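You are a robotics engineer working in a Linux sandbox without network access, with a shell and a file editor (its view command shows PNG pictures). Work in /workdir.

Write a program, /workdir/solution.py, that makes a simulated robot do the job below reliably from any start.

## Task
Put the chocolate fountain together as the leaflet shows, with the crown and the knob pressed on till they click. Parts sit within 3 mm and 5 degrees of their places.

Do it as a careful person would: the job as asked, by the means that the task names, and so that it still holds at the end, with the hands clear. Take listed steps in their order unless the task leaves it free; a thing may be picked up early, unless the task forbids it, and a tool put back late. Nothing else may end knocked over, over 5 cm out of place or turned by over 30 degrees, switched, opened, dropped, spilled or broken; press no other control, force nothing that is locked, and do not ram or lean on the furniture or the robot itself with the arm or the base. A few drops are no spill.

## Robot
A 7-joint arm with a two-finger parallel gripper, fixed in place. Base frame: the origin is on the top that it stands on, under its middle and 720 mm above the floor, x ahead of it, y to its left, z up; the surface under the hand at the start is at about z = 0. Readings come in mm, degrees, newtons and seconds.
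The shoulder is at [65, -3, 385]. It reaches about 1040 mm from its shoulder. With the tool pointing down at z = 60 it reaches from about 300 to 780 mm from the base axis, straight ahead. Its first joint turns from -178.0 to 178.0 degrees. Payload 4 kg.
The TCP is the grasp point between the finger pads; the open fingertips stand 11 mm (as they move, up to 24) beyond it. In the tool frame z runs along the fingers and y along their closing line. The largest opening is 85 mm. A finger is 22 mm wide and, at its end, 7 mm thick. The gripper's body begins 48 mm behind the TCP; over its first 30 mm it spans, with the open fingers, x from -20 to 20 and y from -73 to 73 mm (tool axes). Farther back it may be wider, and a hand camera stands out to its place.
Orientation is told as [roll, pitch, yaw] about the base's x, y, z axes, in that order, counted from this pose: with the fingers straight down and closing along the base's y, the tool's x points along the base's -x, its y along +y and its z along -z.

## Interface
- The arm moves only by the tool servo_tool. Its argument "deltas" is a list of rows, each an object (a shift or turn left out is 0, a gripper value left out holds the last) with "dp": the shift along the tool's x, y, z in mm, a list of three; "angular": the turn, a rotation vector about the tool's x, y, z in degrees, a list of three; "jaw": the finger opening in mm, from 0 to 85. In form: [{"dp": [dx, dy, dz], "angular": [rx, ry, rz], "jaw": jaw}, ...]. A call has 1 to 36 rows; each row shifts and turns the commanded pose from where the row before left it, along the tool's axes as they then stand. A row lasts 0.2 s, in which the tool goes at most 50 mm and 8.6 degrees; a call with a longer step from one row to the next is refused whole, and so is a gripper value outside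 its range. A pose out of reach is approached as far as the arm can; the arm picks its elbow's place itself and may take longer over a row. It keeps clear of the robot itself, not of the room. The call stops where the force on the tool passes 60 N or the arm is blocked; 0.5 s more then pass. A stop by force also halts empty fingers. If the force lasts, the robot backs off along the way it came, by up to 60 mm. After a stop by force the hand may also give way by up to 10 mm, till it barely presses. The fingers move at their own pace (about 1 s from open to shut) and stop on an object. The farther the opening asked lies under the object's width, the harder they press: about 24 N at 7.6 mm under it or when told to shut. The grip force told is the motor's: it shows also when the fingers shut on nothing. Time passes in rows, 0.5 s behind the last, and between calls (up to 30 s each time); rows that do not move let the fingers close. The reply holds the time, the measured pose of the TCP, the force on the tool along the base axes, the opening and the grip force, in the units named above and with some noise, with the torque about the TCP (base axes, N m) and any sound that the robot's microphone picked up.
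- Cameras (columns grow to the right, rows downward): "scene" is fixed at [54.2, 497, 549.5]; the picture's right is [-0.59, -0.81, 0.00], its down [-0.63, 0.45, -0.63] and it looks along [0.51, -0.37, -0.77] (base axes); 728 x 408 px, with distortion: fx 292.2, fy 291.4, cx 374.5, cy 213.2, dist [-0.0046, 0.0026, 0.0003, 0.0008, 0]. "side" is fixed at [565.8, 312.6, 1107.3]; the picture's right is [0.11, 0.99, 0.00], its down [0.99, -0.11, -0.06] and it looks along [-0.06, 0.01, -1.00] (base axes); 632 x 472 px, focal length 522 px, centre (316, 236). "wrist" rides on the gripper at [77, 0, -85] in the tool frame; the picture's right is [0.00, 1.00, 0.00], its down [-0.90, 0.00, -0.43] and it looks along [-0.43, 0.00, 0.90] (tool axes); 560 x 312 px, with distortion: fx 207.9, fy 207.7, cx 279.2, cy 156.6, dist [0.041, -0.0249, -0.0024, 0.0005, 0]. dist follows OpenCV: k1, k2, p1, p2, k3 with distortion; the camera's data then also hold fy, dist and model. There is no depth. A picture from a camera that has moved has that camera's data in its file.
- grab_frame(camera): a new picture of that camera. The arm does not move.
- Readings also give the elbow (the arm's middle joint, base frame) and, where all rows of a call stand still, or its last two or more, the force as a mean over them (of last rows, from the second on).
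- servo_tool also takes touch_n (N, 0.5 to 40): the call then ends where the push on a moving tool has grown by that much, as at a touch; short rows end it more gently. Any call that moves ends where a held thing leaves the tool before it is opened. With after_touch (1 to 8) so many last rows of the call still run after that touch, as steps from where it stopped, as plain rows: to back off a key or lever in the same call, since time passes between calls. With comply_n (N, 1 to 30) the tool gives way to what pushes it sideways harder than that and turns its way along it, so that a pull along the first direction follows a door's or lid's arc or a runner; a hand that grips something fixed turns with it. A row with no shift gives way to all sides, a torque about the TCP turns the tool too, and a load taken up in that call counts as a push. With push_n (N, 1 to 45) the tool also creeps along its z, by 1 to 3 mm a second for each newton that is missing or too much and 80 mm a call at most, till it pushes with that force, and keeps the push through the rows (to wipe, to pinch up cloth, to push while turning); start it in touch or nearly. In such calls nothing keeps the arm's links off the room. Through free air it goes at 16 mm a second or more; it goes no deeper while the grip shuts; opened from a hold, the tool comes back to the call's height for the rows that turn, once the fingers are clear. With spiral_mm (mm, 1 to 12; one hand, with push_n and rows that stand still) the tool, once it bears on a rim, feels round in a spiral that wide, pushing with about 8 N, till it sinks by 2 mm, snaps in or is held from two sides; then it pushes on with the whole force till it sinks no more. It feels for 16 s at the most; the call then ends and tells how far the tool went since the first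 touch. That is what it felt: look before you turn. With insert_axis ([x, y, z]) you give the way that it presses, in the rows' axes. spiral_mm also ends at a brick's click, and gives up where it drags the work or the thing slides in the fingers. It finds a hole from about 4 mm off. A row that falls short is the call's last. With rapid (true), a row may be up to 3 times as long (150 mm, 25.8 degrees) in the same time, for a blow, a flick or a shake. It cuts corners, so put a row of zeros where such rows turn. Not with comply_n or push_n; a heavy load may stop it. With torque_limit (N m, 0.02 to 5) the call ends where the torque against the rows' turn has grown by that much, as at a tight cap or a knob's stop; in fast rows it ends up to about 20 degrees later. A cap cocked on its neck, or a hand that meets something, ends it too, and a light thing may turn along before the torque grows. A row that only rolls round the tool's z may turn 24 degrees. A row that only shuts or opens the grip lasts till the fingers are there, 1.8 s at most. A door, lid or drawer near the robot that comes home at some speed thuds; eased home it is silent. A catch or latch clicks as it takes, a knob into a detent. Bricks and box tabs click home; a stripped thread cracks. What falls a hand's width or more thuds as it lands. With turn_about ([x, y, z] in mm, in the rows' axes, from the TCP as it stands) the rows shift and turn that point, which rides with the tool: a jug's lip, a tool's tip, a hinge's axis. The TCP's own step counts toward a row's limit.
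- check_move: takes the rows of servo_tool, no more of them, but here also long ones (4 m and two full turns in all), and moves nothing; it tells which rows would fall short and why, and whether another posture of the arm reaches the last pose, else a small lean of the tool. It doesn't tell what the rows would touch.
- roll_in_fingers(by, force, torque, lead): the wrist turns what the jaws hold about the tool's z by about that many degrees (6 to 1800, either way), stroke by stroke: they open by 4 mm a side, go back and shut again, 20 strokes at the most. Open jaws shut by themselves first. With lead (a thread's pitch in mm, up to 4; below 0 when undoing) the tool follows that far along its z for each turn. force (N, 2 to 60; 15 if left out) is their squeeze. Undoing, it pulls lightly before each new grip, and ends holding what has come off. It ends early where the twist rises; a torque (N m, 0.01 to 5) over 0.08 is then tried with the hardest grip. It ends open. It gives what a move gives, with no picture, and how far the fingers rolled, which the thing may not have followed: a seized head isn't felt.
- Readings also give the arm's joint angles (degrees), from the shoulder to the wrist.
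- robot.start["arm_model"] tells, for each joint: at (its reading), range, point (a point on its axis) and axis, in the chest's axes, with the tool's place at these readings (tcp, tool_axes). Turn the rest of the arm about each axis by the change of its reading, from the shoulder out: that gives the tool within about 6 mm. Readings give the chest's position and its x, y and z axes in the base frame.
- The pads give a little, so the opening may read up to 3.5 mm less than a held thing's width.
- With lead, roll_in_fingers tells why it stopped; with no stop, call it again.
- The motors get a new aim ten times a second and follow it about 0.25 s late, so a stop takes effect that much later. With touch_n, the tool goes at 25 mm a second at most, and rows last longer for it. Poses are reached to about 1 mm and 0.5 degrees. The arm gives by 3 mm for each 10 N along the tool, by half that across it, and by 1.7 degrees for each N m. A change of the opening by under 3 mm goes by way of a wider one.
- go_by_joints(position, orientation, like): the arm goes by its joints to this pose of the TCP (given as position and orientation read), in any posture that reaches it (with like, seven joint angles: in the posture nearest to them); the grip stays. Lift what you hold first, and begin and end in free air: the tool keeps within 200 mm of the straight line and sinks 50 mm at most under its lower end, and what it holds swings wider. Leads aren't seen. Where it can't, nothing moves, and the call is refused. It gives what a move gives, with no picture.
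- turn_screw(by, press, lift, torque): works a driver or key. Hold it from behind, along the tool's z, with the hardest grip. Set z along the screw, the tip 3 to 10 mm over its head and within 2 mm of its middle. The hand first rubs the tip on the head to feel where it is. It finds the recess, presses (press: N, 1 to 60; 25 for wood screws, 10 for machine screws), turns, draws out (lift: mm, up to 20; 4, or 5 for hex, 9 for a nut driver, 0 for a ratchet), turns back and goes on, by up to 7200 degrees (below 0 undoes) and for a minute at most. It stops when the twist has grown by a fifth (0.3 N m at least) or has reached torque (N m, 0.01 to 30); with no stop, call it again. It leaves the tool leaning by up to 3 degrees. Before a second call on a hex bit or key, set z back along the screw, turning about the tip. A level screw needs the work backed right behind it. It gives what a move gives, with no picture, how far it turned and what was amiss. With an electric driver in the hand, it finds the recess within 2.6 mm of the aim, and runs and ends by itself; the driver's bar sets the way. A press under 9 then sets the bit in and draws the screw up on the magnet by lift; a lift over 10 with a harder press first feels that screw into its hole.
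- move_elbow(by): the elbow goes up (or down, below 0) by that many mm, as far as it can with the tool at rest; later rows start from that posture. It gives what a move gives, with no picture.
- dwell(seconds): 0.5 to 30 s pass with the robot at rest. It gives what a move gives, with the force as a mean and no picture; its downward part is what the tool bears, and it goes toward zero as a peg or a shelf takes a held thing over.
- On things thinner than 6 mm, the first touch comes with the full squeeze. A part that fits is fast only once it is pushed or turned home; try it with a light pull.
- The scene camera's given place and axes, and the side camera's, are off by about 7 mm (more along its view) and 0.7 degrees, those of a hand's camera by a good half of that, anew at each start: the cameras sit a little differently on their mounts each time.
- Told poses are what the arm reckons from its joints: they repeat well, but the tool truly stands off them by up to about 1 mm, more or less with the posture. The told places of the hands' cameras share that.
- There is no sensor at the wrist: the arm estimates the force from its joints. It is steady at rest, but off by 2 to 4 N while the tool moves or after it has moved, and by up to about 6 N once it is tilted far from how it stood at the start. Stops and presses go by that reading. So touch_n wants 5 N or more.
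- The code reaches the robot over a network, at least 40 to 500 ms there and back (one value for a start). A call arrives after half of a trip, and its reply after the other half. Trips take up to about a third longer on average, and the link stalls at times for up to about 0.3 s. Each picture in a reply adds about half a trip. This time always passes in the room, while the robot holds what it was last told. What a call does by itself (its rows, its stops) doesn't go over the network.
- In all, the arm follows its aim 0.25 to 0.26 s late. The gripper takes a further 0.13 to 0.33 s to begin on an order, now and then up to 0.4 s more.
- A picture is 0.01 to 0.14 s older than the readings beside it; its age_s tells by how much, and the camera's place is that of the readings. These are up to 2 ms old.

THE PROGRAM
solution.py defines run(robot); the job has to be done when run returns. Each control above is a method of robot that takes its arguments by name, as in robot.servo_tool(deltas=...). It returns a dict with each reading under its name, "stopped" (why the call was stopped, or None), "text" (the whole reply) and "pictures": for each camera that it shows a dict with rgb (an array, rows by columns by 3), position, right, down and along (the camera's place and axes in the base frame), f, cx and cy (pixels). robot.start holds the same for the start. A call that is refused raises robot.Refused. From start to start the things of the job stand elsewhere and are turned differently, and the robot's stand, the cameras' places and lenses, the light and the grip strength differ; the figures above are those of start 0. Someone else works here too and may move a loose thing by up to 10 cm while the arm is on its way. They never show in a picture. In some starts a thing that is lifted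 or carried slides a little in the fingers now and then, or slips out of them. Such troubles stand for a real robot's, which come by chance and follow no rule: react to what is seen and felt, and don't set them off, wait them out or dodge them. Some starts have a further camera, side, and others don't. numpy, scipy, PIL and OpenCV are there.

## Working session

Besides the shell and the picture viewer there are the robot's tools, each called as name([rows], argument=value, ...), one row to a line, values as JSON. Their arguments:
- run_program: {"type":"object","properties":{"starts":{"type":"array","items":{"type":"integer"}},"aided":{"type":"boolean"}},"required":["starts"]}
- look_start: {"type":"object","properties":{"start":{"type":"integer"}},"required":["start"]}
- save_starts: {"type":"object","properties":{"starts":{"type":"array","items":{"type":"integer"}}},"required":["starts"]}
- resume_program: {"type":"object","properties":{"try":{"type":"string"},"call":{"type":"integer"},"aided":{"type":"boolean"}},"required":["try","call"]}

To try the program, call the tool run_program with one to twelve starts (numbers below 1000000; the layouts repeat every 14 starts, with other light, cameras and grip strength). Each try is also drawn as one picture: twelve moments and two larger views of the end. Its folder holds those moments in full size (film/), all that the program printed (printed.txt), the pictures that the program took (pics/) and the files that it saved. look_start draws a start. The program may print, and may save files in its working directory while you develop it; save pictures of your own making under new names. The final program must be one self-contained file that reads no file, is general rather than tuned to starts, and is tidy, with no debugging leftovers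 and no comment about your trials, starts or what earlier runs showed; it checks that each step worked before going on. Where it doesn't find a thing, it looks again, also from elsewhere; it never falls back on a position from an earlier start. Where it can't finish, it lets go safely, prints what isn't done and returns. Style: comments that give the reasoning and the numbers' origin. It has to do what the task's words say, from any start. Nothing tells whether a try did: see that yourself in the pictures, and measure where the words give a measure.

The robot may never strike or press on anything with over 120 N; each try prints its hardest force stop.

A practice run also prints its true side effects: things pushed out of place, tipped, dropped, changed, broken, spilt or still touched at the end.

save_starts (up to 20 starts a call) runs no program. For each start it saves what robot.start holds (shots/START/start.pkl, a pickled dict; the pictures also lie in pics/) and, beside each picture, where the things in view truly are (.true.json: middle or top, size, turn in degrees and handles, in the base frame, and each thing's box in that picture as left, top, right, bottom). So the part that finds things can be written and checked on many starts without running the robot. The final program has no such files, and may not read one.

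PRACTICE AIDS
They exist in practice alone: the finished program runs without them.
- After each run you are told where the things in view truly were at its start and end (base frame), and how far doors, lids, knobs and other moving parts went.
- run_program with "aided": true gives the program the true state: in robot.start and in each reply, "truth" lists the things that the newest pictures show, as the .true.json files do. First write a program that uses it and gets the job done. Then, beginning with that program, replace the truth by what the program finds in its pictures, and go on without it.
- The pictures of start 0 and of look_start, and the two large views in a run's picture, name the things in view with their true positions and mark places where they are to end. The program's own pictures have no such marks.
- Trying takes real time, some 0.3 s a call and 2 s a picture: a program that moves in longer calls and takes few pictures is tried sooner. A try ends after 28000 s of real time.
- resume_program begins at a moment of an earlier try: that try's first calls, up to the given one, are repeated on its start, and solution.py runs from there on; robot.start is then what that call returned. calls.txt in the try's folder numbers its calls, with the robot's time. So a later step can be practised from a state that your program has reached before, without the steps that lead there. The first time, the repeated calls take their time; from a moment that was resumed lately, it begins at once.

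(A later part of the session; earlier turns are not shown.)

run_program(starts=[70,71,72,73,74,75,76,77,78,79,80,81], aided=true)

```text
start 70: the program ran to its end; ended at 571 s after 386 calls; force stops 0; side effects: none; picture: runs/019_start70/film.png
truly, at the start (base frame, mm): chocolate fountain base middle [380.0, 332.0, 43.0], turned 81.0 degrees; fountain basin middle [370.0, 55.0, 27.0], turned 90.0 degrees; fountain auger middle [515.0, 33.0, 92.0], turned 90.0 degrees; fountain tower middle [515.0, -38.0, 92.0], turned 90.0 degrees; largest fountain tier middle [345.0, 573.0, 22.0], turned 97.0 degrees; large fountain tier middle [474.0, 718.0, 22.0], turned 97.0 degrees; small fountain tier middle [491.0, 581.0, 22.0], turned 97.0 degrees; smallest fountain tier middle [324.0, 712.0, 22.0], turned 97.0 degrees; fountain crown middle [515.0, 98.0, 21.0], turned 90.0 degrees; control knob middle [515.0, 165.0, 19.0], turned 90.0 degrees; leaflet middle [106.0, 423.0, 133.0], turned 88.0 degrees
truly, at the end (base frame, mm): chocolate fountain base middle [380.0, 332.0, 43.0], turned 81.0 degrees; fountain basin middle [268.0, 244.0, 47.0], turned 131.0 degrees; fountain auger middle [394.0, 230.0, 13.0], turned 121.0 degrees; fountain tower middle [515.0, -38.0, 92.0], turned 90.0 degrees; largest fountain tier middle [345.0, 573.0, 22.0], turned 97.0 degrees; large fountain tier middle [474.0, 718.0, 22.0], turned 97.0 degrees; small fountain tier middle [491.0, 581.0, 22.0], turned 97.0 degrees; smallest fountain tier middle [324.0, 712.0, 22.0], turned 97.0 degrees; fountain crown middle [515.0, 98.0, 21.0], turned 90.0 degrees; control knob middle [515.0, 165.0, 19.0], turned 90.0 degrees; teal drying board middle [408.0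, 641.0, 5.0], turned 97.0 degrees; leaflet middle [105.0, 424.0, 133.0], turned 88.0 degrees
practice drop
['auger', 'crown'] False
auger: laid down
look_for auger 77
auger: the auger could not be gripped
look_for base 175
auger: the base is nowhere to be seen
look_for base 211
auger: the base is nowhere to be seen
look_for base 247
auger: the base is nowhere to be seen
look_for base 283
auger: the base is nowhere to be seen
look_for base 319
auger: the base is nowhere to be seen
look_for base 355
auger: the base is nowhere to be seen
FAILED the auger could not be fitted
b-1 | calls 386 sim 571

start 71: the program ran to its end; ended at 706 s after 371 calls; force stops 0; side effects: none; picture: runs/019_start71/film.png
truly, at the start (base frame, mm): chocolate fountain base middle [410.0, 362.0, 43.0], turned 60.0 degrees; fountain basin middle [369.0, 46.0, 27.0], turned 93.0 degrees; fountain auger middle [515.0, 31.0, 92.0], turned 93.0 degrees; fountain tower middle [519.0, -40.0, 92.0], turned 93.0 degrees; largest fountain tier middle [345.0, 601.0, 22.0], turned 87.0 degrees; large fountain tier middle [496.0, 722.0, 22.0], turned 87.0 degrees; small fountain tier middle [489.0, 584.0, 22.0], turned 87.0 degrees; smallest fountain tier middle [347.0, 741.0, 22.0], turned 87.0 degrees; fountain crown middle [512.0, 96.0, 21.0], turned 93.0 degrees; control knob middle [509.0, 163.0, 19.0], turned 93.0 degrees; leaflet middle [137.0, 477.0, 133.0], turned 94.0 degrees
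truly, at the end (base frame, mm): chocolate fountain base middle [410.0, 362.0, 43.0], turned 60.0 degrees; fountain basin middle [382.0, 379.0, 78.0], turned 102.0 degrees; fountain auger middle [382.0, 378.0, 155.0], turned -119.0 degrees; fountain tower middle [381.0, 378.0, 147.0], turned 143.0 degrees; largest fountain tier middle [345.0, 601.0, 22.0], turned 87.0 degrees; large fountain tier middle [496.0, 722.0, 22.0], turned 87.0 degrees; small fountain tier middle [489.0, 584.0, 22.0], turned 87.0 degrees; smallest fountain tier middle [347.0, 741.0, 22.0], turned 87.0 degrees; fountain crown middle [381.0, 378.0, 233.0], turned 102.0 degrees; control knob middle [479.0, 322.0, 40.0], turned 48.0 degrees; blue drying board middle [414.0, 48.0, 12.0], turned 93.0 degrees; teal drying board middle [418.0, 658.0, 5.0], turned 87.0 degrees; leaflet middle [137.0, 477.0, 133.0], turned 94.0 degrees
practice drop
['auger', 'knob'] True
auger: laid down
look_for auger 75
auger: the auger had fallen over
look_for auger 116
look_for auger 138
knob: the arm fell short of its goal
look_for knob 324
b-1 a14 a11 a11 a11 a9 a9 a8 a9 a-1 t1 | calls 371 sim 706

start 72: the program ran to its end; ended at 2344 s after 951 calls; force stops 0; side effects: none; picture: runs/019_start72/film.png
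truly, at the start (base frame, mm): chocolate fountain base middle [420.0, 346.0, 43.0], turned 71.0 degrees; fountain basin middle [369.0, 53.0, 27.0], turned 93.0 degrees; fountain auger middle [514.0, 38.0, 92.0], turned 93.0 degrees; fountain tower middle [518.0, -32.0, 92.0], turned 93.0 degrees; largest fountain tier middle [327.0, 602.0, 22.0], turned 84.0 degrees; large fountain tier middle [484.0, 714.0, 22.0], turned 84.0 degrees; small fountain tier middle [470.0, 577.0, 22.0], turned 84.0 degrees; smallest fountain tier middle [336.0, 741.0, 22.0], turned 84.0 degrees; fountain crown middle [511.0, 103.0, 21.0], turned 93.0 degrees; control knob middle [508.0, 170.0, 19.0], turned 93.0 degrees; blue drying board middle [413.0, 56.0, 12.0], turned 93.0 degrees
truly, at the end (base frame, mm): chocolate fountain base middle [420.0, 346.0, 43.0], turned 71.0 degrees; fountain basin middle [391.0, 357.0, 78.0], turned 106.0 degrees; fountain auger middle [390.0, 357.0, 155.0], turned -17.0 degrees; fountain tower middle [390.0, 357.0, 147.0], turned 143.0 degrees; largest fountain tier middle [327.0, 602.0, 22.0], turned 84.0 degrees; large fountain tier middle [484.0, 714.0, 22.0], turned 84.0 degrees; small fountain tier middle [470.0, 577.0, 22.0], turned 84.0 degrees; smallest fountain tier middle [336.0, 741.0, 22.0], turned 84.0 degrees; fountain crown middle [390.0, 357.0, 233.0], turned 101.0 degrees; control knob middle [180.0, -198.0, 13.0], turned 16.0 degrees; teal drying board middle [403.0, 654.0, 5.0], turned 84.0 degrees; leaflet middle [108.0, 450.0, 133.0], turned 88.0 degrees
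practice drop
['auger', 'knob'] True
auger: laid down
look_for auger 75
look_for auger 100
look_for auger 125
look_for auger 150
look_for auger 175
look_for auger 200
look_for auger 225
auger: the auger could not be gripped
look_for auger 245
auger: the auger slipped out of the fingers
look_for auger 282
auger: the auger does not go home
knob: the arm fell short of its goal
knob: the knob slipped out of the fingers
look_for knob 515
knob: the knob is nowhere to be seen
look_for knob 596
knob: the knob is nowhere to be seen
look_for knob 668
knob: the knob is nowhere to be seen
look_for knob 740
knob: the knob is nowhere to be seen
look_for knob 803
knob: the knob is nowhere to be seen
look_for knob 875
knob: the knob is nowhere to be seen
FAILED the knob could not be fitted
b-0 a15 a12 a12 a12 a12 a12 a16 a12 a16 a12 (slid 7) a8 a8 a9 a6 a9 a2 t1 | calls 951 sim 2343

start 73: the program ran to its end; ended at 657 s after 322 calls; force stops 0; side effects: none; picture: runs/019_start73/film.png
truly, at the start (base frame, mm): chocolate fountain base middle [421.0, 366.0, 43.0], turned 86.0 degrees; fountain basin middle [366.0, 46.0, 27.0], turned 99.0 degrees; fountain auger middle [513.0, 46.0, 92.0], turned 99.0 degrees; fountain tower middle [523.0, -25.0, 92.0], turned 99.0 degrees; largest fountain tier middle [339.0, 602.0, 22.0], turned 90.0 degrees; large fountain tier middle [484.0, 730.0, 22.0], turned 90.0 degrees; small fountain tier middle [484.0, 592.0, 22.0], turned 90.0 degrees; smallest fountain tier middle [334.0, 742.0, 22.0], turned 90.0 degrees; fountain crown middle [503.0, 110.0, 21.0], turned 99.0 degrees; control knob middle [493.0, 176.0, 19.0], turned 99.0 degrees; leaflet middle [99.0, 402.0, 133.0], turned 99.0 degrees
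truly, at the end (base frame, mm): chocolate fountain base middle [421.0, 366.0, 43.0], turned 86.0 degrees; fountain basin middle [389.0, 368.0, 78.0], turned 127.0 degrees; fountain auger middle [389.0, 369.0, 155.0], turned 171.0 degrees; fountain tower middle [388.0, 369.0, 147.0], turned 151.0 degrees; largest fountain tier middle [339.0, 602.0, 22.0], turned 90.0 degrees; large fountain tier middle [484.0, 730.0, 22.0], turned 90.0 degrees; small fountain tier middle [484.0, 592.0, 22.0], turned 90.0 degrees; smallest fountain tier middle [334.0, 742.0, 22.0], turned 90.0 degrees; fountain crown middle [388.0, 369.0, 233.0], turned -142.0 degrees; control knob middle [501.0, 360.0, 40.0], turned 84.0 degrees; teal drying board middle [409.0, 662.0, 5.0], turned 90.0 degrees; blue drying board middle [410.0, 53.0, 12.0], turned 99.0 degrees; leaflet middle [99.0, 402.0, 133.0], turned 99.0 degrees
practice drop
['auger', 'crown'] True
auger: laid down
look_for auger 78
auger: the auger slipped out of the fingers
look_for auger 129
crown: laid down
look_for crown 227
crown: the arm was stopped: stopped in row 4: the held thing left the tool; the commanded pose is now the measured one
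b-0 (slid 9) a3 t-0 | calls 322 sim 657

start 74: the program ran to its end; ended at 1348 s after 565 calls; force stops 0; side effects: none; picture: runs/019_start74/film.png
truly, at the start (base frame, mm): chocolate fountain base middle [412.0, 363.0, 43.0], turned 61.0 degrees; fountain basin middle [361.0, 41.0, 27.0], turned 96.0 degrees; fountain auger middle [507.0, 34.0, 92.0], turned 96.0 degrees; fountain tower middle [515.0, -36.0, 92.0], turned 96.0 degrees; largest fountain tier middle [336.0, 582.0, 22.0], turned 88.0 degrees; large fountain tier middle [485.0, 705.0, 22.0], turned 88.0 degrees; small fountain tier middle [481.0, 567.0, 22.0], turned 88.0 degrees; smallest fountain tier middle [336.0, 722.0, 22.0], turned 88.0 degrees; fountain crown middle [501.0, 99.0, 21.0], turned 96.0 degrees; control knob middle [494.0, 166.0, 19.0], turned 96.0 degrees; leaflet middle [107.0, 408.0, 133.0], turned 88.0 degrees; blue drying board middle [406.0, 46.0, 12.0], turned 96.0 degrees; teal drying board middle [408.0, 640.0, 5.0], turned 88.0 degrees
truly, at the end (base frame, mm): chocolate fountain base middle [412.0, 363.0, 43.0], turned 61.0 degrees; fountain basin middle [384.0, 379.0, 78.0], turned 106.0 degrees; fountain auger middle [-20.0, -336.0, 12.0], turned 44.0 degrees; fountain tower middle [515.0, -36.0, 92.0], turned 96.0 degrees; largest fountain tier middle [336.0, 582.0, 22.0], turned 88.0 degrees; large fountain tier middle [485.0, 705.0, 22.0], turned 88.0 degrees; small fountain tier middle [481.0, 567.0, 22.0], turned 88.0 degrees; smallest fountain tier middle [336.0, 722.0, 22.0], turned 88.0 degrees; fountain crown middle [500.0, 99.0, 21.0], turned 96.0 degrees; control knob middle [497.0, 167.0, 19.0], turned 95.0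 degrees; teal drying board middle [408.0, 640.0, 5.0], turned 88.0 degrees
practice drop
['auger', 'knob'] True
auger: laid down
look_for auger 76
auger: the auger is nowhere to be seen
look_for auger 148
auger: the auger is nowhere to be seen
look_for auger 220
auger: the auger is nowhere to be seen
look_for auger 291
auger: the auger is nowhere to be seen
look_for auger 355
auger: the auger is nowhere to be seen
look_for auger 426
auger: the auger is nowhere to be seen
look_for auger 498
auger: the auger is nowhere to be seen
FAILED the auger could not be fitted
b0 | calls 565 sim 1348

start 75: the program ran to its end; ended at 2420 s after 1069 calls; force stops 0; side effects: cf tower is still touched; picture: runs/019_start75/film.png
truly, at the start (base frame, mm): chocolate fountain base middle [382.0, 399.0, 43.0], turned 70.0 degrees; fountain basin middle [370.0, 55.0, 27.0], turned 90.0 degrees; fountain auger middle [515.0, 33.0, 92.0], turned 90.0 degrees; fountain tower middle [515.0, -38.0, 92.0], turned 90.0 degrees; largest fountain tier middle [320.0, 602.0, 22.0], turned 90.0 degrees; large fountain tier middle [465.0, 730.0, 22.0], turned 90.0 degrees; small fountain tier middle [465.0, 592.0, 22.0], turned 90.0 degrees; smallest fountain tier middle [315.0, 742.0, 22.0], turned 90.0 degrees; fountain crown middle [515.0, 98.0, 21.0], turned 90.0 degrees; control knob middle [515.0, 165.0, 19.0], turned 90.0 degrees; leaflet middle [90.0, 364.0, 133.0], turned 91.0 degrees
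truly, at the end (base frame, mm): chocolate fountain base middle [382.0, 399.0, 43.0], turned 70.0 degrees; fountain basin middle [352.0, 409.0, 78.0], turned 110.0 degrees; fountain auger middle [427.0, 376.0, 108.0], turned 49.0 degrees; fountain tower middle [353.0, 409.0, 200.0], turned -169.0 degrees; largest fountain tier middle [320.0, 602.0, 22.0], turned 90.0 degrees; large fountain tier middle [465.0, 730.0, 22.0], turned 90.0 degrees; small fountain tier middle [465.0, 592.0, 22.0], turned 90.0 degrees; smallest fountain tier middle [315.0, 742.0, 22.0], turned 90.0 degrees; fountain crown middle [515.0, 98.0, 21.0], turned 90.0 degrees; control knob middle [515.0, 164.0, 19.0], turned 90.0 degrees; leaflet middle [90.0, 364.0, 133.0], turned 91.0 degrees; teal drying board middle [390.0, 662.0, 5.0], turned 90.0 degrees; blue drying board middle [415.0, 54.0, 12.0], turned 90.0 degrees
practice drop
['auger', 'crown'] False
auger: laid down
look_for auger 74
auger: the auger had fallen over
look_for auger 117
auger: the auger is not to be seen at its place
look_for auger 170
auger: the auger had fallen over
look_for auger 242
tower: the tower does not go home
look_for tower 402
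tower: the tower does not go home
look_for tower 499
tower: the tower does not go home
look_for tower 596
tower: the tower does not go home
look_for tower 693
tower: the tower does not go home
look_for tower 790
tower: the tower does not go home
look_for tower 887
tower: the tower does not go home
look_for tower 984
tower: the tower does not go home
FAILED the tower could not be fitted
b-0 (slid 7) (slid 8) a-1 a12 a12 a12 a12 a11 (slid 7) a4 (slid 3) t37 (slid 6) t37 (slid 6) t36 (slid 5) t37 (slid 6) t36 (slid 7) t37 (slid 8) t37 t37 (slid 4) t36 (slid 4) t37 t37 (slid 4) t37 (slid 11) t37 (slid 5) t37 t37 t37 t37 t37 t36 t37 t36 (slid 6) t37 (slid 5) t37 (slid 5) t37 t37 t38 (slid 6) t37 (slid 7) t36 (slid 8) t36 t37 t37 t37 t37 t37 t37 t37 t37 t37 t37 t37 (slid 4) t37 (slid 5) t36 (slid 3) t37 (slid 5) t36 (slid 4) t36 (slid 7) t36 (slid 5) t36 (slid 3) t37 (slid 4) t36 t37 (slid 3) t38 (slid 5) t37 (slid 5) t36 (slid 3) t36 t37 (slid 3) t37 (slid 3) t37 (slid 6) t36 t37 t37 t36 t37 (slid 3) t36 (slid 6) t35 (slid 5) t36 (slid 5) t35 (slid 4) t36 (slid 6) t36 t36 (slid 3) t36 t36 (slid 5) t37 (slid 4) t36 (slid 4) t36 (slid 3) t36 (slid 5) t36 (slid 8) t36 (slid 6) t36 t36 t37 | calls 1069 sim 2420

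start 76: the program ran to its end; ended at 1599 s after 664 calls; force stops 0; side effects: none; picture: runs/019_start76/film.png
truly, at the start (base frame, mm): chocolate fountain base middle [408.0, 402.0, 43.0], turned 76.0 degrees; fountain basin middle [366.0, 53.0, 27.0], turned 92.0 degrees; fountain auger middle [512.0, 36.0, 92.0], turned 92.0 degrees; fountain tower middle [514.0, -35.0, 92.0], turned 92.0 degrees; largest fountain tier middle [331.0, 617.0, 22.0], turned 87.0 degrees; large fountain tier middle [482.0, 738.0, 22.0], turned 87.0 degrees; small fountain tier middle [476.0, 601.0, 22.0], turned 87.0 degrees; smallest fountain tier middle [333.0, 757.0, 22.0], turned 87.0 degrees; fountain crown middle [510.0, 101.0, 21.0], turned 92.0 degrees; control knob middle [508.0, 168.0, 19.0], turned 92.0 degrees; blue drying board middle [411.0, 55.0, 12.0], turned 92.0 degrees
truly, at the end (base frame, mm): chocolate fountain base middle [408.0, 402.0, 43.0], turned 76.0 degrees; fountain basin middle [376.0, 410.0, 78.0], turned 111.0 degrees; fountain auger middle [376.0, 410.0, 155.0], turned -104.0 degrees; fountain tower middle [376.0, 410.0, 147.0], turned 147.0 degrees; largest fountain tier middle [331.0, 617.0, 22.0], turned 87.0 degrees; large fountain tier middle [482.0, 738.0, 22.0], turned 87.0 degrees; small fountain tier middle [476.0, 601.0, 22.0], turned 87.0 degrees; smallest fountain tier middle [333.0, 757.0, 22.0], turned 87.0 degrees; fountain crown middle [376.0, 410.0, 233.0], turned 99.0 degrees; control knob middle [485.0, 382.0, 40.0], turned 62.0 degrees; teal drying board middle [404.0, 674.0, 5.0], turned 87.0 degrees; blue drying board middle [411.0, 55.0, 12.0], turned 92.0 degrees; leaflet middle [106.0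, 443.0, 133.0], turned 96.0 degrees
practice drop
['auger', 'knob'] True
auger: laid down
look_for auger 74
look_for auger 94
look_for auger 113
look_for auger 132
look_for auger 151
look_for auger 170
look_for auger 189
auger: the auger could not be gripped
look_for auger 208
look_for auger 228
look_for auger 247
look_for auger 266
look_for auger 285
look_for auger 304
look_for auger 323
auger: the auger could not be gripped
look_for auger 342
look_for auger 362
look_for auger 381
look_for auger 400
auger: the auger had fallen over
look_for auger 441
auger: the auger slipped out of the fingers
look_for auger 482
knob: the arm fell short of its goal
look_for knob 617
b1 a9 a0 t0 | calls 664 sim 1599

start 77: the program ran to its end; ended at 1056 s after 576 calls; force stops 0; side effects: none; picture: runs/019_start77/film.png
truly, at the start (base frame, mm): chocolate fountain base middle [402.0, 346.0, 43.0], turned 120.0 degrees; fountain basin middle [360.0, 55.0, 27.0], turned 93.0 degrees; fountain auger middle [506.0, 40.0, 92.0], turned 93.0 degrees; fountain tower middle [509.0, -31.0, 92.0], turned 93.0 degrees; largest fountain tier middle [345.0, 575.0, 22.0], turned 91.0 degrees; large fountain tier middle [487.0, 705.0, 22.0], turned 91.0 degrees; small fountain tier middle [490.0, 567.0, 22.0], turned 91.0 degrees; smallest fountain tier middle [337.0, 715.0, 22.0], turned 91.0 degrees; fountain crown middle [503.0, 105.0, 21.0], turned 93.0 degrees; control knob middle [500.0, 172.0, 19.0], turned 93.0 degrees; leaflet middle [135.0, 481.0, 133.0], turned 87.0 degrees
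truly, at the end (base frame, mm): chocolate fountain base middle [402.0, 346.0, 43.0], turned 120.0 degrees; fountain basin middle [374.0, 331.0, 78.0], turned 151.0 degrees; fountain auger middle [374.0, 330.0, 155.0], turned -155.0 degrees; fountain tower middle [375.0, 331.0, 147.0], turned 143.0 degrees; largest fountain tier middle [345.0, 575.0, 22.0], turned 91.0 degrees; large fountain tier middle [487.0, 705.0, 22.0], turned 91.0 degrees; small fountain tier middle [490.0, 567.0, 22.0], turned 91.0 degrees; smallest fountain tier middle [337.0, 715.0, 22.0], turned 91.0 degrees; fountain crown middle [375.0, 331.0, 233.0], turned 137.0 degrees; control knob middle [471.0, 386.0, 40.0], turned 103.0 degrees; teal drying board middle [414.0, 636.0, 5.0], turned 91.0 degrees; leaflet middle [135.0, 481.0, 133.0], turned 87.0 degrees; blue drying board middle [405.0, 58.0, 12.0], turned 93.0 degrees
practice drop
['auger', 'crown'] True
auger: laid down
look_for auger 76
auger: the auger is nowhere to be seen
look_for auger 157
auger: the auger is nowhere to be seen
look_for auger 247
auger: the auger does not go home
crown: laid down
look_for crown 500
b-0 (slid 14) a9 a9 a9 (slid 3) a9 a9 a8 a9 a9 (slid 7) a7 a7 a7 a7 a7 a8 a8 a8 a12 a8 a8 a8 a8 a9 a-1 t-0 | calls 576 sim 1056

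start 78: the program ran to its end; ended at 726 s after 364 calls; force stops 0; side effects: none; picture: runs/019_start78/film.png
truly, at the start (base frame, mm): chocolate fountain base middle [424.0, 361.0, 43.0], turned 94.0 degrees; fountain basin middle [365.0, 53.0, 27.0], turned 90.0 degrees; fountain auger middle [510.0, 32.0, 92.0], turned 90.0 degrees; fountain tower middle [510.0, -39.0, 92.0], turned 90.0 degrees; largest fountain tier middle [335.0, 570.0, 22.0], turned 93.0 degrees; large fountain tier middle [474.0, 705.0, 22.0], turned 93.0 degrees; small fountain tier middle [481.0, 567.0, 22.0], turned 93.0 degrees; smallest fountain tier middle [324.0, 710.0, 22.0], turned 93.0 degrees; fountain crown middle [510.0, 97.0, 21.0], turned 90.0 degrees; control knob middle [510.0, 164.0, 19.0], turned 90.0 degrees; leaflet middle [109.0, 409.0, 133.0], turned 92.0 degrees; teal drying board middle [403.0, 633.0, 5.0], turned 93.0 degrees
truly, at the end (base frame, mm): chocolate fountain base middle [424.0, 361.0, 43.0], turned 94.0 degrees; fountain basin middle [392.0, 359.0, 78.0], turned 140.0 degrees; fountain auger middle [392.0, 359.0, 155.0], turned 4.0 degrees; fountain tower middle [392.0, 359.0, 147.0], turned 139.0 degrees; largest fountain tier middle [335.0, 570.0, 22.0], turned 93.0 degrees; large fountain tier middle [474.0, 705.0, 22.0], turned 93.0 degrees; small fountain tier middle [481.0, 567.0, 22.0], turned 93.0 degrees; smallest fountain tier middle [324.0, 710.0, 22.0], turned 93.0 degrees; fountain crown middle [392.0, 359.0, 233.0], turned 98.0 degrees; control knob middle [504.0, 366.0, 40.0], turned 86.0 degrees; teal drying board middle [403.0, 633.0, 5.0], turned 93.0 degrees; blue drying board middle [410.0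, 54.0, 12.0], turned 90.0 degrees; leaflet middle [109.0, 409.0, 133.0], turned 92.0 degrees
practice drop
['auger', 'knob'] False
look_for basin 34
auger: laid down
look_for auger 97
auger: the auger slipped out of the fingers
look_for auger 130
auger: the auger had fallen over
look_for auger 171
knob: the arm fell short of its goal
look_for knob 316
b0 (slid 8) a9 a10 a0 t0 c0 k1 | calls 364 sim 726

start 79: the program ran to its end; ended at 2846 s after 1010 calls; force stops 0; side effects: none; picture: runs/019_start79/film.png
truly, at the start (base frame, mm): chocolate fountain base middle [383.0, 338.0, 43.0], turned 107.0 degrees; fountain basin middle [359.0, 54.0, 27.0], turned 93.0 degrees; fountain auger middle [505.0, 39.0, 92.0], turned 93.0 degrees; fountain tower middle [508.0, -32.0, 92.0], turned 93.0 degrees; largest fountain tier middle [341.0, 590.0, 22.0], turned 86.0 degrees; large fountain tier middle [495.0, 707.0, 22.0], turned 86.0 degrees; small fountain tier middle [485.0, 570.0, 22.0], turned 86.0 degrees; smallest fountain tier middle [346.0, 730.0, 22.0], turned 86.0 degrees; fountain crown middle [501.0, 104.0, 21.0], turned 93.0 degrees; control knob middle [498.0, 171.0, 19.0], turned 93.0 degrees; leaflet middle [115.0, 388.0, 133.0], turned 86.0 degrees
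truly, at the end (base frame, mm): chocolate fountain base middle [383.0, 338.0, 43.0], turned 107.0 degrees; fountain basin middle [352.0, 328.0, 78.0], turned 142.0 degrees; fountain auger middle [405.0, 45.0, 21.0], turned 32.0 degrees; fountain tower middle [508.0, -32.0, 92.0], turned 93.0 degrees; largest fountain tier middle [341.0, 590.0, 22.0], turned 86.0 degrees; large fountain tier middle [495.0, 707.0, 22.0], turned 86.0 degrees; small fountain tier middle [485.0, 570.0, 22.0], turned 86.0 degrees; smallest fountain tier middle [346.0, 730.0, 22.0], turned 86.0 degrees; fountain crown middle [501.0, 104.0, 21.0], turned 93.0 degrees; control knob middle [498.0, 171.0, 19.0], turned 93.0 degrees; blue drying board middle [404.0, 56.0, 12.0], turned 93.0 degrees
practice drop
['auger', 'crown'] False
auger: laid down
look_for auger 77
look_for auger 97
look_for auger 116
look_for auger 135
look_for auger 154
look_for auger 173
look_for auger 192
auger: the auger could not be gripped
look_for auger 211
look_for auger 231
look_for auger 250
look_for auger 269
look_for auger 288
look_for auger 307
look_for auger 326
auger: the auger could not be gripped
look_for auger 345
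look_for auger 365
look_for auger 384
look_for auger 403
look_for auger 422
look_for auger 441
look_for auger 460
auger: the auger could not be gripped
look_for auger 479
look_for auger 499
look_for auger 518
look_for auger 537
look_for auger 556
look_for auger 575
look_for auger 594
auger: the auger could not be gripped
look_for auger 613
look_for auger 633
look_for auger 652
look_for auger 671
look_for auger 690
look_for auger 709
look_for auger 728
auger: the auger could not be gripped
look_for auger 747
look_for auger 767
look_for auger 786
look_for auger 805
look_for auger 824
look_for auger 843
look_for auger 862
auger: the auger could not be gripped
look_for auger 881
look_for auger 901
look_for auger 920
look_for auger 939
look_for auger 958
look_for auger 977
look_for auger 996
auger: the auger could not be gripped
FAILED the auger could not be fitted
b0 | calls 1010 sim 2846

start 80: the program ran to its end; ended at 1391 s after 851 calls; force stops 0; side effects: none; picture: runs/019_start80/film.png
truly, at the start (base frame, mm): chocolate fountain base middle [442.0, 350.0, 43.0], turned 104.0 degrees; fountain basin middle [370.0, 54.0, 27.0], turned 91.0 degrees; fountain auger middle [515.0, 35.0, 92.0], turned 91.0 degrees; fountain tower middle [517.0, -36.0, 92.0], turned 91.0 degrees; largest fountain tier middle [343.0, 611.0, 22.0], turned 90.0 degrees; large fountain tier middle [489.0, 738.0, 22.0], turned 90.0 degrees; small fountain tier middle [488.0, 600.0, 22.0], turned 90.0 degrees; smallest fountain tier middle [339.0, 751.0, 22.0], turned 90.0 degrees; fountain crown middle [514.0, 100.0, 21.0], turned 91.0 degrees; control knob middle [513.0, 167.0, 19.0], turned 91.0 degrees; leaflet middle [117.0, 465.0, 133.0], turned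 100.0 degrees; blue drying board middle [415.0, 55.0, 12.0], turned 91.0 degrees; teal drying board middle [414.0, 671.0, 5.0], turned 90.0 degrees
truly, at the end (base frame, mm): chocolate fountain base middle [442.0, 350.0, 43.0], turned 104.0 degrees; fountain basin middle [411.0, 342.0, 78.0], turned 141.0 degrees; fountain auger middle [411.0, 342.0, 155.0], turned 14.0 degrees; fountain tower middle [411.0, 343.0, 147.0], turned 131.0 degrees; largest fountain tier middle [343.0, 611.0, 22.0], turned 90.0 degrees; large fountain tier middle [489.0, 738.0, 22.0], turned 90.0 degrees; small fountain tier middle [488.0, 600.0, 22.0], turned 90.0 degrees; smallest fountain tier middle [339.0, 751.0, 22.0], turned 90.0 degrees; fountain crown middle [411.0, 343.0, 233.0], turned 90.0 degrees; control knob middle [520.0, 369.0, 40.0], turned 112.0 degrees; teal drying board middle [414.0, 671.0, 5.0], turned 90.0 degrees; blue drying board middle [415.0, 55.0, 12.0], turned 91.0 degrees; leaflet middle [117.0, 465.0, 133.0], turned 100.0 degrees
truly, parts that move: brown pizza box right front ear turns from 90 (shut) to 0 (open) degrees: -0 at the start, -0 to -0 on the way, -0 at the end; brown pizza box right side turns from 90 (shut) to 0 (open) degrees: 0 at the start, 0 to 0 on the way, 0 at the end
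practice drop
['auger', 'knob'] True
auger: laid down
look_for auger 75
look_for auger 113
look_for auger 150
look_for auger 178
auger: the auger had fallen over
look_for auger 219
auger: the auger is not to be seen at its place
look_for auger 291
auger: the auger does not go home
auger: the auger does not go home
auger: the auger does not go home
auger: the auger does not go home
look_for knob 762
knob: the arm fell short of its goal
look_for knob 805
b0 (slid 4) a13 a13 a13 a0 a13 a14 a14 a14 a14 a14 a14 a13 a14 a14 a14 a14 a13 a14 a14 a14 a14 a14 a14 a14 a14 a14 a13 a14 a14 a14 a14 a14 a14 a14 a14 a14 a14 a14 a14 a14 a14 a14 a14 a14 a14 a14 a1 t0 | calls 851 sim 1391

start 81: the program ran to its end; ended at 871 s after 390 calls; force stops 0; side effects: none; picture: runs/019_start81/film.png
truly, at the start (base frame, mm): chocolate fountain base middle [391.0, 376.0, 43.0], turned 87.0 degrees; fountain basin middle [355.0, 57.0, 27.0], turned 90.0 degrees; fountain auger middle [500.0, 36.0, 92.0], turned 90.0 degrees; fountain tower middle [501.0, -35.0, 92.0], turned 90.0 degrees; largest fountain tier middle [337.0, 551.0, 22.0], turned 96.0 degrees; large fountain tier middle [467.0, 694.0, 22.0], turned 96.0 degrees; small fountain tier middle [483.0, 557.0, 22.0], turned 96.0 degrees; smallest fountain tier middle [317.0, 690.0, 22.0], turned 96.0 degrees; fountain crown middle [499.0, 101.0, 21.0], turned 90.0 degrees; control knob middle [499.0, 168.0, 19.0], turned 90.0 degrees; blue drying board middle [400.0, 58.0, 12.0], turned 90.0 degrees
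truly, at the end (base frame, mm): chocolate fountain base middle [391.0, 376.0, 43.0], turned 87.0 degrees; fountain basin middle [358.0, 378.0, 78.0], turned 120.0 degrees; fountain auger middle [359.0, 379.0, 164.0], turned -161.0 degrees; fountain tower middle [358.0, 378.0, 147.0], turned 141.0 degrees; largest fountain tier middle [337.0, 551.0, 22.0], turned 96.0 degrees; large fountain tier middle [467.0, 694.0, 22.0], turned 96.0 degrees; small fountain tier middle [483.0, 557.0, 22.0], turned 96.0 degrees; smallest fountain tier middle [317.0, 690.0, 22.0], turned 96.0 degrees; fountain crown middle [358.0, 378.0, 233.0], turned 73.0 degrees; control knob middle [471.0, 372.0, 40.0], turned 70.0 degrees; teal drying board middle [400.0, 618.0, 5.0], turned 96.0 degrees; blue drying board middle [400.0, 58.0, 12.0], turned 90.0 degrees; leaflet middle [115.0, 456.0, 133.0], turned 96.0 degrees
practice drop
['auger', 'crown'] True
auger: laid down
look_for auger 77
auger: the auger had fallen over
look_for auger 137
crown: laid down
look_for crown 235
crown: the crown had fallen over
look_for crown 275
crown: the crown had fallen over
look_for crown 314
b-1 (slid 6) (slid 8) a2 t0 | calls 390 sim 871
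```

```bash
cd /workdir; f(){ awk -v a="$2" -v n="$3" '$0~a{c++} c==n&&k<'$4'{print;k++}' runs/019_start$1/log.txt | cut -c1-190; }; echo 79; f 79 "^FETCH auger" 2 12; echo 76; f 76 "^FETCH auger" 2 12; echo 72; f 72 "^FETCH auger" 2 14; echo 70;  f 70 "^FETCH auger" 2 26
```

```text
79
FETCH auger
  #93 t195 step[0.0 0.0 228.5] {} p[449.1 6.9 400.5] err[0.0 0.2 0.5] [0.1 -0.3 -0.0] F[1 0 -1] w85.1  [12 12 13 95 -2 74 12]
  #96 t201 step[-29.5 -199.2 -141.3] {'pace': 48, 'jaw': 85} p[370.9 100.0 278.9] err[0.5 -1.5 0.9] [-0.2 -0.1 -0.4] F[1 1 -1] w85.1  [15 22 22 113 -30 66 -35]
  #97 LOOK
      fit auger [97] q0.89 n38 sh0.28 [362.4 115.8 18.6] tilt[29.9 -48.9] d[0.4 0.4 -1.1] TRUE[405.0 45.0] z[4.0, 38.0] yaw-58.0 tilt90
LOOK_FOR auger
  #98 t205 step[68.1 -72.8 -0.9] {'pace': 48, 'jaw': 85} p[437.9 27.9 277.8] err[-1.1 0.7 -0.2] [-0.5 -0.1 0.2] F[1 2 -1] w85.1  
  #99 LOOK
  #100 t206 step[-38.4 101.9 0.2] {'pace': 48, 'jaw': 85} p[400.0 129.7 277.8] err[0.5 -0.1 -0.2] [0.1 0.1 0.1] F[2 0 -1] w85.1  [26 11 6 122 -2 37 3]
  #101 LOOK
  #102 t208 step[-40.0 102.8 0.2] {'pace': 48, 'jaw': 85} p[360.7 233.2 278.5] err[0.7 0.7 0.5] [0.1 0.1 0.1] F[1 0 -1] w85.1  [42 13 3 119 4 39 -22]
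  #103 LOOK
76
FETCH auger
  #90 t206 step[0.0 0.0 227.0] {} p[467.6 95.5 400.5] err[-0.8 -0.7 0.5] [0.1 -0.2 -0.1] F[0 2 -0] w85.1  [5 16 -11 89 3 75 4]
  #93 t211 step[-47.2 -178.4 -141.7] {'pace': 48, 'jaw': 85} p[352.6 121.4 278.0] err[0.0 -0.5 0.0] [-0.2 0.1 -0.1] F[1 3 0] w85.1  [24 28 10 101 -10 76 -7]
  #94 LOOK
      fit auger [94] q0.83 n39 sh0.29 [335.6 121.3 19.5] tilt[57.2 3.0] d[-0.8 0.3 -1.3] TRUE[419.0 126.0] z[4.0, 39.0] yaw3.0 tilt90
LOOK_FOR auger
  #95 t214 step[65.0 -84.7 0.0] {'pace': 48, 'jaw': 85} p[417.9 36.4 278.0] err[0.3 -0.3 0.0] [0.2 -0.1 0.1] F[-0 2 -0] w85.1  [10 11 9 123 -9 38 30]
  #96 LOOK
  #97 t215 step[-44.7 100.9 0.0] {'pace': 48, 'jaw': 85} p[372.6 137.8 278.4] err[-0.6 0.5 0.4] [-0.1 -0.2 0.1] F[-1 1 0] w85.1  [27 8 4 126 -1 36 1]
  #98 LOOK
  #99 t217 step[-43.8 100.1 -0.4] {'pace': 48, 'jaw': 85} p[329.1 238.0 277.2] err[0.3 0.1 -0.8] [-0.0 -0.1 0.1] F[0 -0 1] w85.1  [44 11 -1 122 6 37 -25]
  #100 LOOK
72
FETCH auger
  #91 t236 step[0.0 0.0 228.0] {} p[382.7 142.7 400.5] err[0.1 -0.6 0.5] [0.5 0.1 -0.0] F[-2 -0 0] w85.3  [25 7 1 100 -0 73 7]
  #94 t240 step[-54.6 -73.4 -142.2] {'pace': 48, 'jaw': 85} p[345.3 226.0 277.8] err[0.0 -0.9 -0.2] [-0.1 -0.4 0.1] F[-3 1 -0] w85.3  [34 17 -6 113 2 50 35]
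  #95 LOOK
      fit auger [95] q0.73 n113 sh1.00 [307.8 83.1 18.7] tilt[14.2 55.5] d[-0.1 -0.6 -1.3] TRUE[328.0 165.0] z[5.0, 36.0] yaw74.0 tilt90
  #96 t243 step[-0.8 0.5 -186.5] {'jaw': 28} p[344.8 227.2 90.8] err[0.3 0.7 -0.5] [-0.1 0.3 -0.1] F[-2 -1 2] w27.9  [37 41 -2 122 4 17 33]
  #97 LOOK
      fit auger [97] q0.61 n91 sh1.00 [307.9 83.5 20.6] tilt[14.3 55.5] d[0.2 0.4 1.9] TRUE[328.0 165.0] z[5.0, 36.0] yaw74.0 tilt90
  #98 t246 step[-0.1 -0.4 -38.5] {'pace': 10, 'touch': 10} p[344.1 226.7 52.6] err[-0.6 -0.1 0.3] [0.2 -0.1 0.0] F[-2 -1 0] w27.9  
  #99 t248 step[0.6 0.1 -12.3] {'pace': 5, 'touch': 10} p[345.7 226.6 40.5] err[1.0 -0.2 0.2] [0.2 -0.1 -0.1] F[-2 1 1] w27.9  
  #100 LOOK
      fit auger [100] q0.29 n70 sh0.80 [308.2 83.3 20.6] tilt[14.0 55.5] d[0.3 -0.2 0.0] TRUE[328.0 165.0] z[5.0, 36.0] yaw74.0 tilt90
LOOK_FOR auger
  #101 t251 step[0.0 0.0 237.5] {'pace': 48} p[344.9 226.4 278.4] err[-0.8 -0.2 0.4] [0.1 -0.1 -0.0] F[-1 -1 -1] w27.9  [33 17 -6 113 2 50 35]
70
FETCH auger
  #111 t232 step[0.0 0.0 235.7] {} p[442.5 232.5 401.5] err[0.0 -0.3 1.5] [0.1 -0.1 -0.0] F[1 2 1] w85.3  [30 20 -2 84 1 77 8]
  NOT IN REACH
  #115 t237 step[50.3 -32.1 -142.0] {'pace': 48, 'jaw': 85} p[450.7 268.6 278.4] err[-0.3 0.8 0.4] [-0.1 0.1 0.1] F[-1 2 -1] w85.3  [36 19 2 114 -1 28 1]
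  #116 LOOK
      fit auger [116] q0.52 n116 sh1.00 [464.3 275.8 6.7] tilt[-47.8 -31.5] d[1.3 -0.1 -0.5] TRUE[394.0 230.0] z[-3.0, 29.0] yaw30.0 tilt89
  #117 t239 step[1.5 -0.9 -201.0] {'jaw': 39} p[453.9 267.1 80.0] err[1.7 -0.6 2.6] [0.2 0.2 -0.1] F[1 1 7] w39.2  [33 46 -1 122 -1 -8 1]
  #118 LOOK
      fit auger [118] q0.42 n120 sh0.67 [461.4 275.7 0.8] tilt[-47.4 -32.0] d[-2.9 -0.1 -5.9] TRUE[394.0 230.0] z[-3.0, 29.0] yaw30.0 tilt89
  #119 t241 step[-4.5 0.5 -46.3] {'pace': 10, 'touch': 10} p[450.7 266.9 54.4] err[1.3 -0.7 20.7] [0.3 -0.1 -0.0] F[0 1 3] w39.2 stopped in row 5: the force on the tool changed by as much a 
  #120 t242 step[0.1 -0.1 30.0] {} p[449.3 266.8 83.9] err[-1.5 -0.0 -0.5] [-0.2 -0.1 0.0] F[-1 2 2] w39.2  
  #121 t245 step[0.0 0.0 316.1] {} p[449.8 266.2 399.6] err[0.5 -0.6 -0.4] [-0.1 -0.1 -0.0] F[-0 0 1] w39.6  [36 10 2 101 -0 49 -0]
  NOT IN REACH
  #125 t248 step[49.7 -32.7 -142.4] {'pace': 48, 'jaw': 85} p[449.9 267.4 277.8] err[0.5 -0.2 -0.2] [0.0 0.1 -0.2] F[-0 1 -1] w85.0  [36 19 2 114 -2 27 1]
  #126 LOOK
      fit auger [126] q0.52 n108 sh1.00 [462.9 276.2 0.6] tilt[-47.5 -31.8] d[1.5 0.5 -0.2] TRUE[394.0 230.0] z[-3.0, 29.0] yaw31.0 tilt89
  #127 t250 step[1.0 0.7 -206.2] {'jaw': 39} p[452.7 268.0 72.9] err[1.8 -0.1 1.3] [0.1 -0.3 0.1] F[1 2 5] w38.9  [34 47 -0 122 -2 -9 2]
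  #128 LOOK
      fit auger [128] q0.43 n118 sh0.63 [460.9 275.2 -1.9] tilt[-47.2 -32.1] d[-2.0 -1.0 -2.4] TRUE[394.0 230.0] z[-3.0, 29.0] yaw31.0 tilt89
  #129 t252 step[-3.7 -0.9 -41.7] {'pace': 10, 'touch': 10} p[449.7 267.4 54.5] err[0.7 0.3 23.3] [0.3 -0.1 0.2] F[-1 -1 4] w38.9 stopped in row 4: the force on the tool changed by as much a
  #130 t253 step[0.1 -0.1 30.0] {} p[449.0 267.5 84.5] err[-0.8 0.2 0.0] [-0.3 0.1 0.0] F[-2 1 1] w38.9  
  #131 t256 step[0.0 0.0 315.5] {} p[447.2 267.7 399.6] err[-1.8 0.2 -0.4] [-0.1 0.1 -0.0] F[0 1 -1] w38.9  [36 10 1 101 -0 50 0]
  NOT IN REACH
  #135 t259 step[49.4 -33.8 -142.2] {'pace': 48, 'jaw': 85} p[449.2 266.4 277.8] err[0.2 -0.7 -0.2] [-0.6 0.1 0.1] F[-2 0 0] w85.0  [37 19 3 114 -1 28 1]
  #136 LOOK
      fit auger [136] q0.60 n108 sh1.00 [462.0 277.2 -2.1] tilt[-47.0 -32.4] d[1.1 2.0 -0.2] TRUE[394.0 230.0] z[-3.0, 29.0] yaw31.0 tilt89
```

```bash
cd /workdir; echo 81; awk '/^TAKEN auger/{c++} c==2' runs/019_start81/log.txt | awk '/^FETCH tower/{exit} {print}' | grep -vE "fit (base|basin)" | cut -c1-180 | head -32; echo 75;  awk '/^TAKEN auger/{c++} c>=2' runs/019_start75/log.txt | awk '/^FETCH tower/{exit} {print}' | grep -E "TAKEN|GAP|HELD|TROUBLE|grip" -A0 | grep -v "^--" | cut -c1-150; grep -B3 "^FETCH tower" runs/019_start75/log.txt | head -4| cut -c1-180
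```

```text
81
TAKEN auger Way(azimuth=np.float64(79.42236636301124), lean=20, hold=148, width=10, cost=30) [138.7 -0.2 71.1] tilt[-54.1 -0.3]
  NOT IN REACH
  NOT IN REACH
  NOT IN REACH
  NOT IN REACH
  #170 t407 step[0.0 0.0 22.8] {'pace': 18} p[336.2 -20.6 87.3] err[-0.3 -0.2 0.3] [0.0 0.0 0.0] F[-1 -1 0] w9.7  
  #171 t412 step[21.1 232.1 122.1] {'pace': 18, 'jaw': None} p[357.6 211.0 208.7] err[0.3 -0.5 -0.7] [0.2 0.6 -0.1] F[-1 0 3] w9.7  [11 61 20 98 -54 98 -7]
  #172 t414 step[-0.3 0.5 87.0] {'pace': 18, 'jaw': None} p[357.7 211.5 297.1] err[0.4 0.0 1.4] [-0.2 -0.3 0.2] F[-0 -0 -0] w9.7  
  #173 t417 step[13.0 149.4 -1.4] {'pace': 18, 'jaw': None} p[370.2 361.6 295.0] err[-0.5 0.7 -0.7] [-0.2 -0.2 -0.2] F[-1 -2 1] w9.7  [25 52 17 93 -66 98 -28]
  #174 t419 step[0.5 -0.7 0.7] {'pace': 25, 'touch': None} p[370.0 361.7 295.5] err[-0.7 0.8 -0.2] [0.4 0.3 -0.2] F[-1 -2 0] w9.7  
  #175 LOOK
      fit auger [175] q0.25 n93 sh0.37 [356.3 380.3 141.3] tilt[0.4 -0.5] d[0.0 0.5 0.0] TRUE[358.0 377.0] z[137.0, 304.0] yaw-243.0 tilt1
      fit auger [175] q0.29 n109 sh0.44 [356.4 380.2 134.4] tilt[0.3 -0.4] d[0.1 0.5 0.1] TRUE[358.0 377.0] z[137.0, 304.0] yaw-243.0 tilt1
      fit auger [175] q0.53 n102 sh0.40 [357.6 376.6 136.9] tilt[-0.2 -0.0] d[1.4 -3.1 -4.4] TRUE[358.0 377.0] z[137.0, 304.0] yaw-243.0 tilt1
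   HELD [143.9 0.7 69.4] change [5.2 0.9 -1.7] [0.0 0.5 -0.1]
  #176 t422 step[0.6 1.5 -41.6] {'pace': 25, 'touch': 8} p[370.6 362.5 253.9] err[0.0 -0.7 0.0] [-0.4 -0.1 0.3] F[-0 -1 1] w9.7  
  #177 LOOK
      fit auger [177] q0.50 n99 sh0.39 [358.0 376.3 95.4] tilt[-0.1 0.3] d[-0.0 0.2 0.2] TRUE[358.0 377.0] z[95.0, 262.0] yaw-242.0 tilt1
      fit auger [177] q0.57 n119 sh0.48 [357.9 376.4 87.5] tilt[-0.1 0.3] d[-0.1 0.2 -0.7] TRUE[358.0 377.0] z[95.0, 262.0] yaw-242.0 tilt1
      fit auger [177] q0.51 n99 sh0.39 [357.3 377.2 95.2] tilt[0.4 -0.2] d[-0.7 1.0 -0.0] TRUE[358.0 377.0] z[95.0, 262.0] yaw-242.0 tilt1
   HELD [151.1 0.6 72.2] change [7.2 -0.1 2.7] [0.0 -0.1 -0.0]
  #178 t424 step[-0.5 -0.1 1.7] {'pace': 4, 'touch': 7} p[370.7 362.3 255.4] err[0.6 -0.1 -0.2] [0.2 -0.1 -0.3] F[-1 -0 1] w9.7  
  #179 t425 step[-0.6 0.1 -1.3] {'touch': 7} p[369.6 362.5 254.3] err[-0.5 0.1 0.2] [0.2 0.3 0.3] F[-1 0 1] w9.7  
  #180 t426 step[0.5 -0.1 -1.7] {'touch': 7} p[370.6 362.5 252.5] err[0.5 0.1 -0.1] [-0.3 -0.2 0.4] F[1 -1 1] w9.7  
  #181 t428 step[-0.5 -0.1 -22.9] {'pace': 3, 'touch': 7} p[370.6 362.0 240.1] err[0.5 -0.4 10.5] [-0.0 -0.4 -0.2] F[-1 1 3] w9.7 stopped in row 7: the force on the tool changed by
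   GAP 2.4 az -50 off [0.0 0.0 0.0] lateral [1.6 -0.4]
  #182 t429 step[0.0 0.0 2.5] {} p[369.6 362.4 242.4] err[-1.0 0.4 -0.2] [-0.0 0.5 -0.1] F[-0 0 1] w9.7  
  #183 grip 27.7 w27.5 g0.1 moved[0.1 0.0 0.1] F[-0 1 2]
  #184 t433 step[-0.0 -0.0 60.0] {'pace': 15} p[369.4 362.3 302.0] err[-0.3 -0.1 -0.5] [-0.1 -0.1 0.0] F[-0 0 1] w27.5  
  #185 LOOK
      fit auger [185] q0.65 n106 sh0.57 [357.3 377.5 71.2] tilt[-0.8 -0.2] d[0.0 0.4 -0.1] TRUE[357.0 377.0] z[81.0, 248.0] yaw-249.0 tilt1
75
TAKEN auger Way(azimuth=np.float64(70.2891644851452), lean=20, hold=148, width=10, cost=30) [138.8 0.0 71.3] tilt[-54.0 0.1]
   HELD [146.0 0.3 72.9] change [7.1 0.3 1.7] [0.0 0.1 -0.0]
   HELD [153.3 0.2 75.1] change [7.3 -0.0 2.1] [0.0 -0.0 -0.0]
   GAP -1.0 az -50 off [0.0 0.0 0.0] lateral [-1.2 1.4]
  #163 grip 27.7 w27.6 g0.2 moved[0.0 0.1 -0.1] F[-1 0 -2]
TROUBLE the auger is not to be seen at its place
  #227 grip 0 w18.4 g28.5 moved[1.4 -0.9 2.1] F[0 -2 21]
  #236 grip 36.4 w36.9 g0.0 moved[-0.4 0.1 0.0] F[1 -2 0]
TROUBLE the auger had fallen over
  #269 grip 0 w9.7 g28.0 moved[0.0 -0.1 0.0] F[1 -2 -2]
TAKEN auger Way(azimuth=np.float64(81.59358993423037), lean=20, hold=148, width=10, cost=30) [139.2 0.1 71.8] tilt[-53.9 -0.1]
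   HELD [139.4 0.3 71.7] change [0.2 0.2 -0.1] [0.0 0.0 -0.0]
   HELD [139.4 0.3 72.0] change [0.0 -0.0 0.3] [0.0 -0.1 -0.0]
   GAP 12.1 az -50 off [0.0 0.0 0.0] lateral [-1.5 1.2]
   HELD [139.8 0.6 71.0] change [0.4 0.3 -1.0] [0.0 0.3 -0.0]
   GAP 11.9 az -50 off [0.0 0.0 0.0] lateral [-0.9 0.2]
   HELD [140.1 0.5 70.7] change [0.3 -0.1 -0.3] [0.0 0.1 -0.0]
   GAP 11.7 az -50 off [0.6 -0.8 0.0] lateral [-0.6 0.3]
   HELD [140.5 0.5 70.7] change [0.4 -0.0 -0.0] [0.0 0.0 -0.0]
   GAP 11.5 az -50 off [-0.6 0.8 0.0] lateral [-0.5 1.6]
   HELD [140.7 0.8 69.8] change [0.3 0.3 -0.9] [-0.0 0.3 0.0]
   GAP 11.1 az -50 off [0.8 0.6 0.0] lateral [-0.1 1.3]
   HELD [147.7 0.9 71.8] change [7.0 0.1 2.0] [-0.0 0.2 0.0]
   GAP 4.4 az -41 off [0.8 0.6 0.0] lateral [-0.1 0.7]
  #318 grip 27.7 w27.6 g0.0 moved[0.1 -0.1 0.5] F[-1 -1 -2]
  #319 t743 step[-0.2 -0.2 60.0] {'pace': 15} p[369.5 396.3 301.2] err[0.2 -0.0 -0.2] [-0.1 -0.1 -0.0] F[1 -2 -2] w27.6  
  #320 LOOK
      fit auger [320] q0.45 n106 sh0.56 [353.4 408.2 71.5] tilt[-0.2 -0.6] d[0.2 -0.0 0.2] TRUE[366.0 398.0] z[73.0, 242.0] yaw-109.0 tilt14
FETCH tower
```

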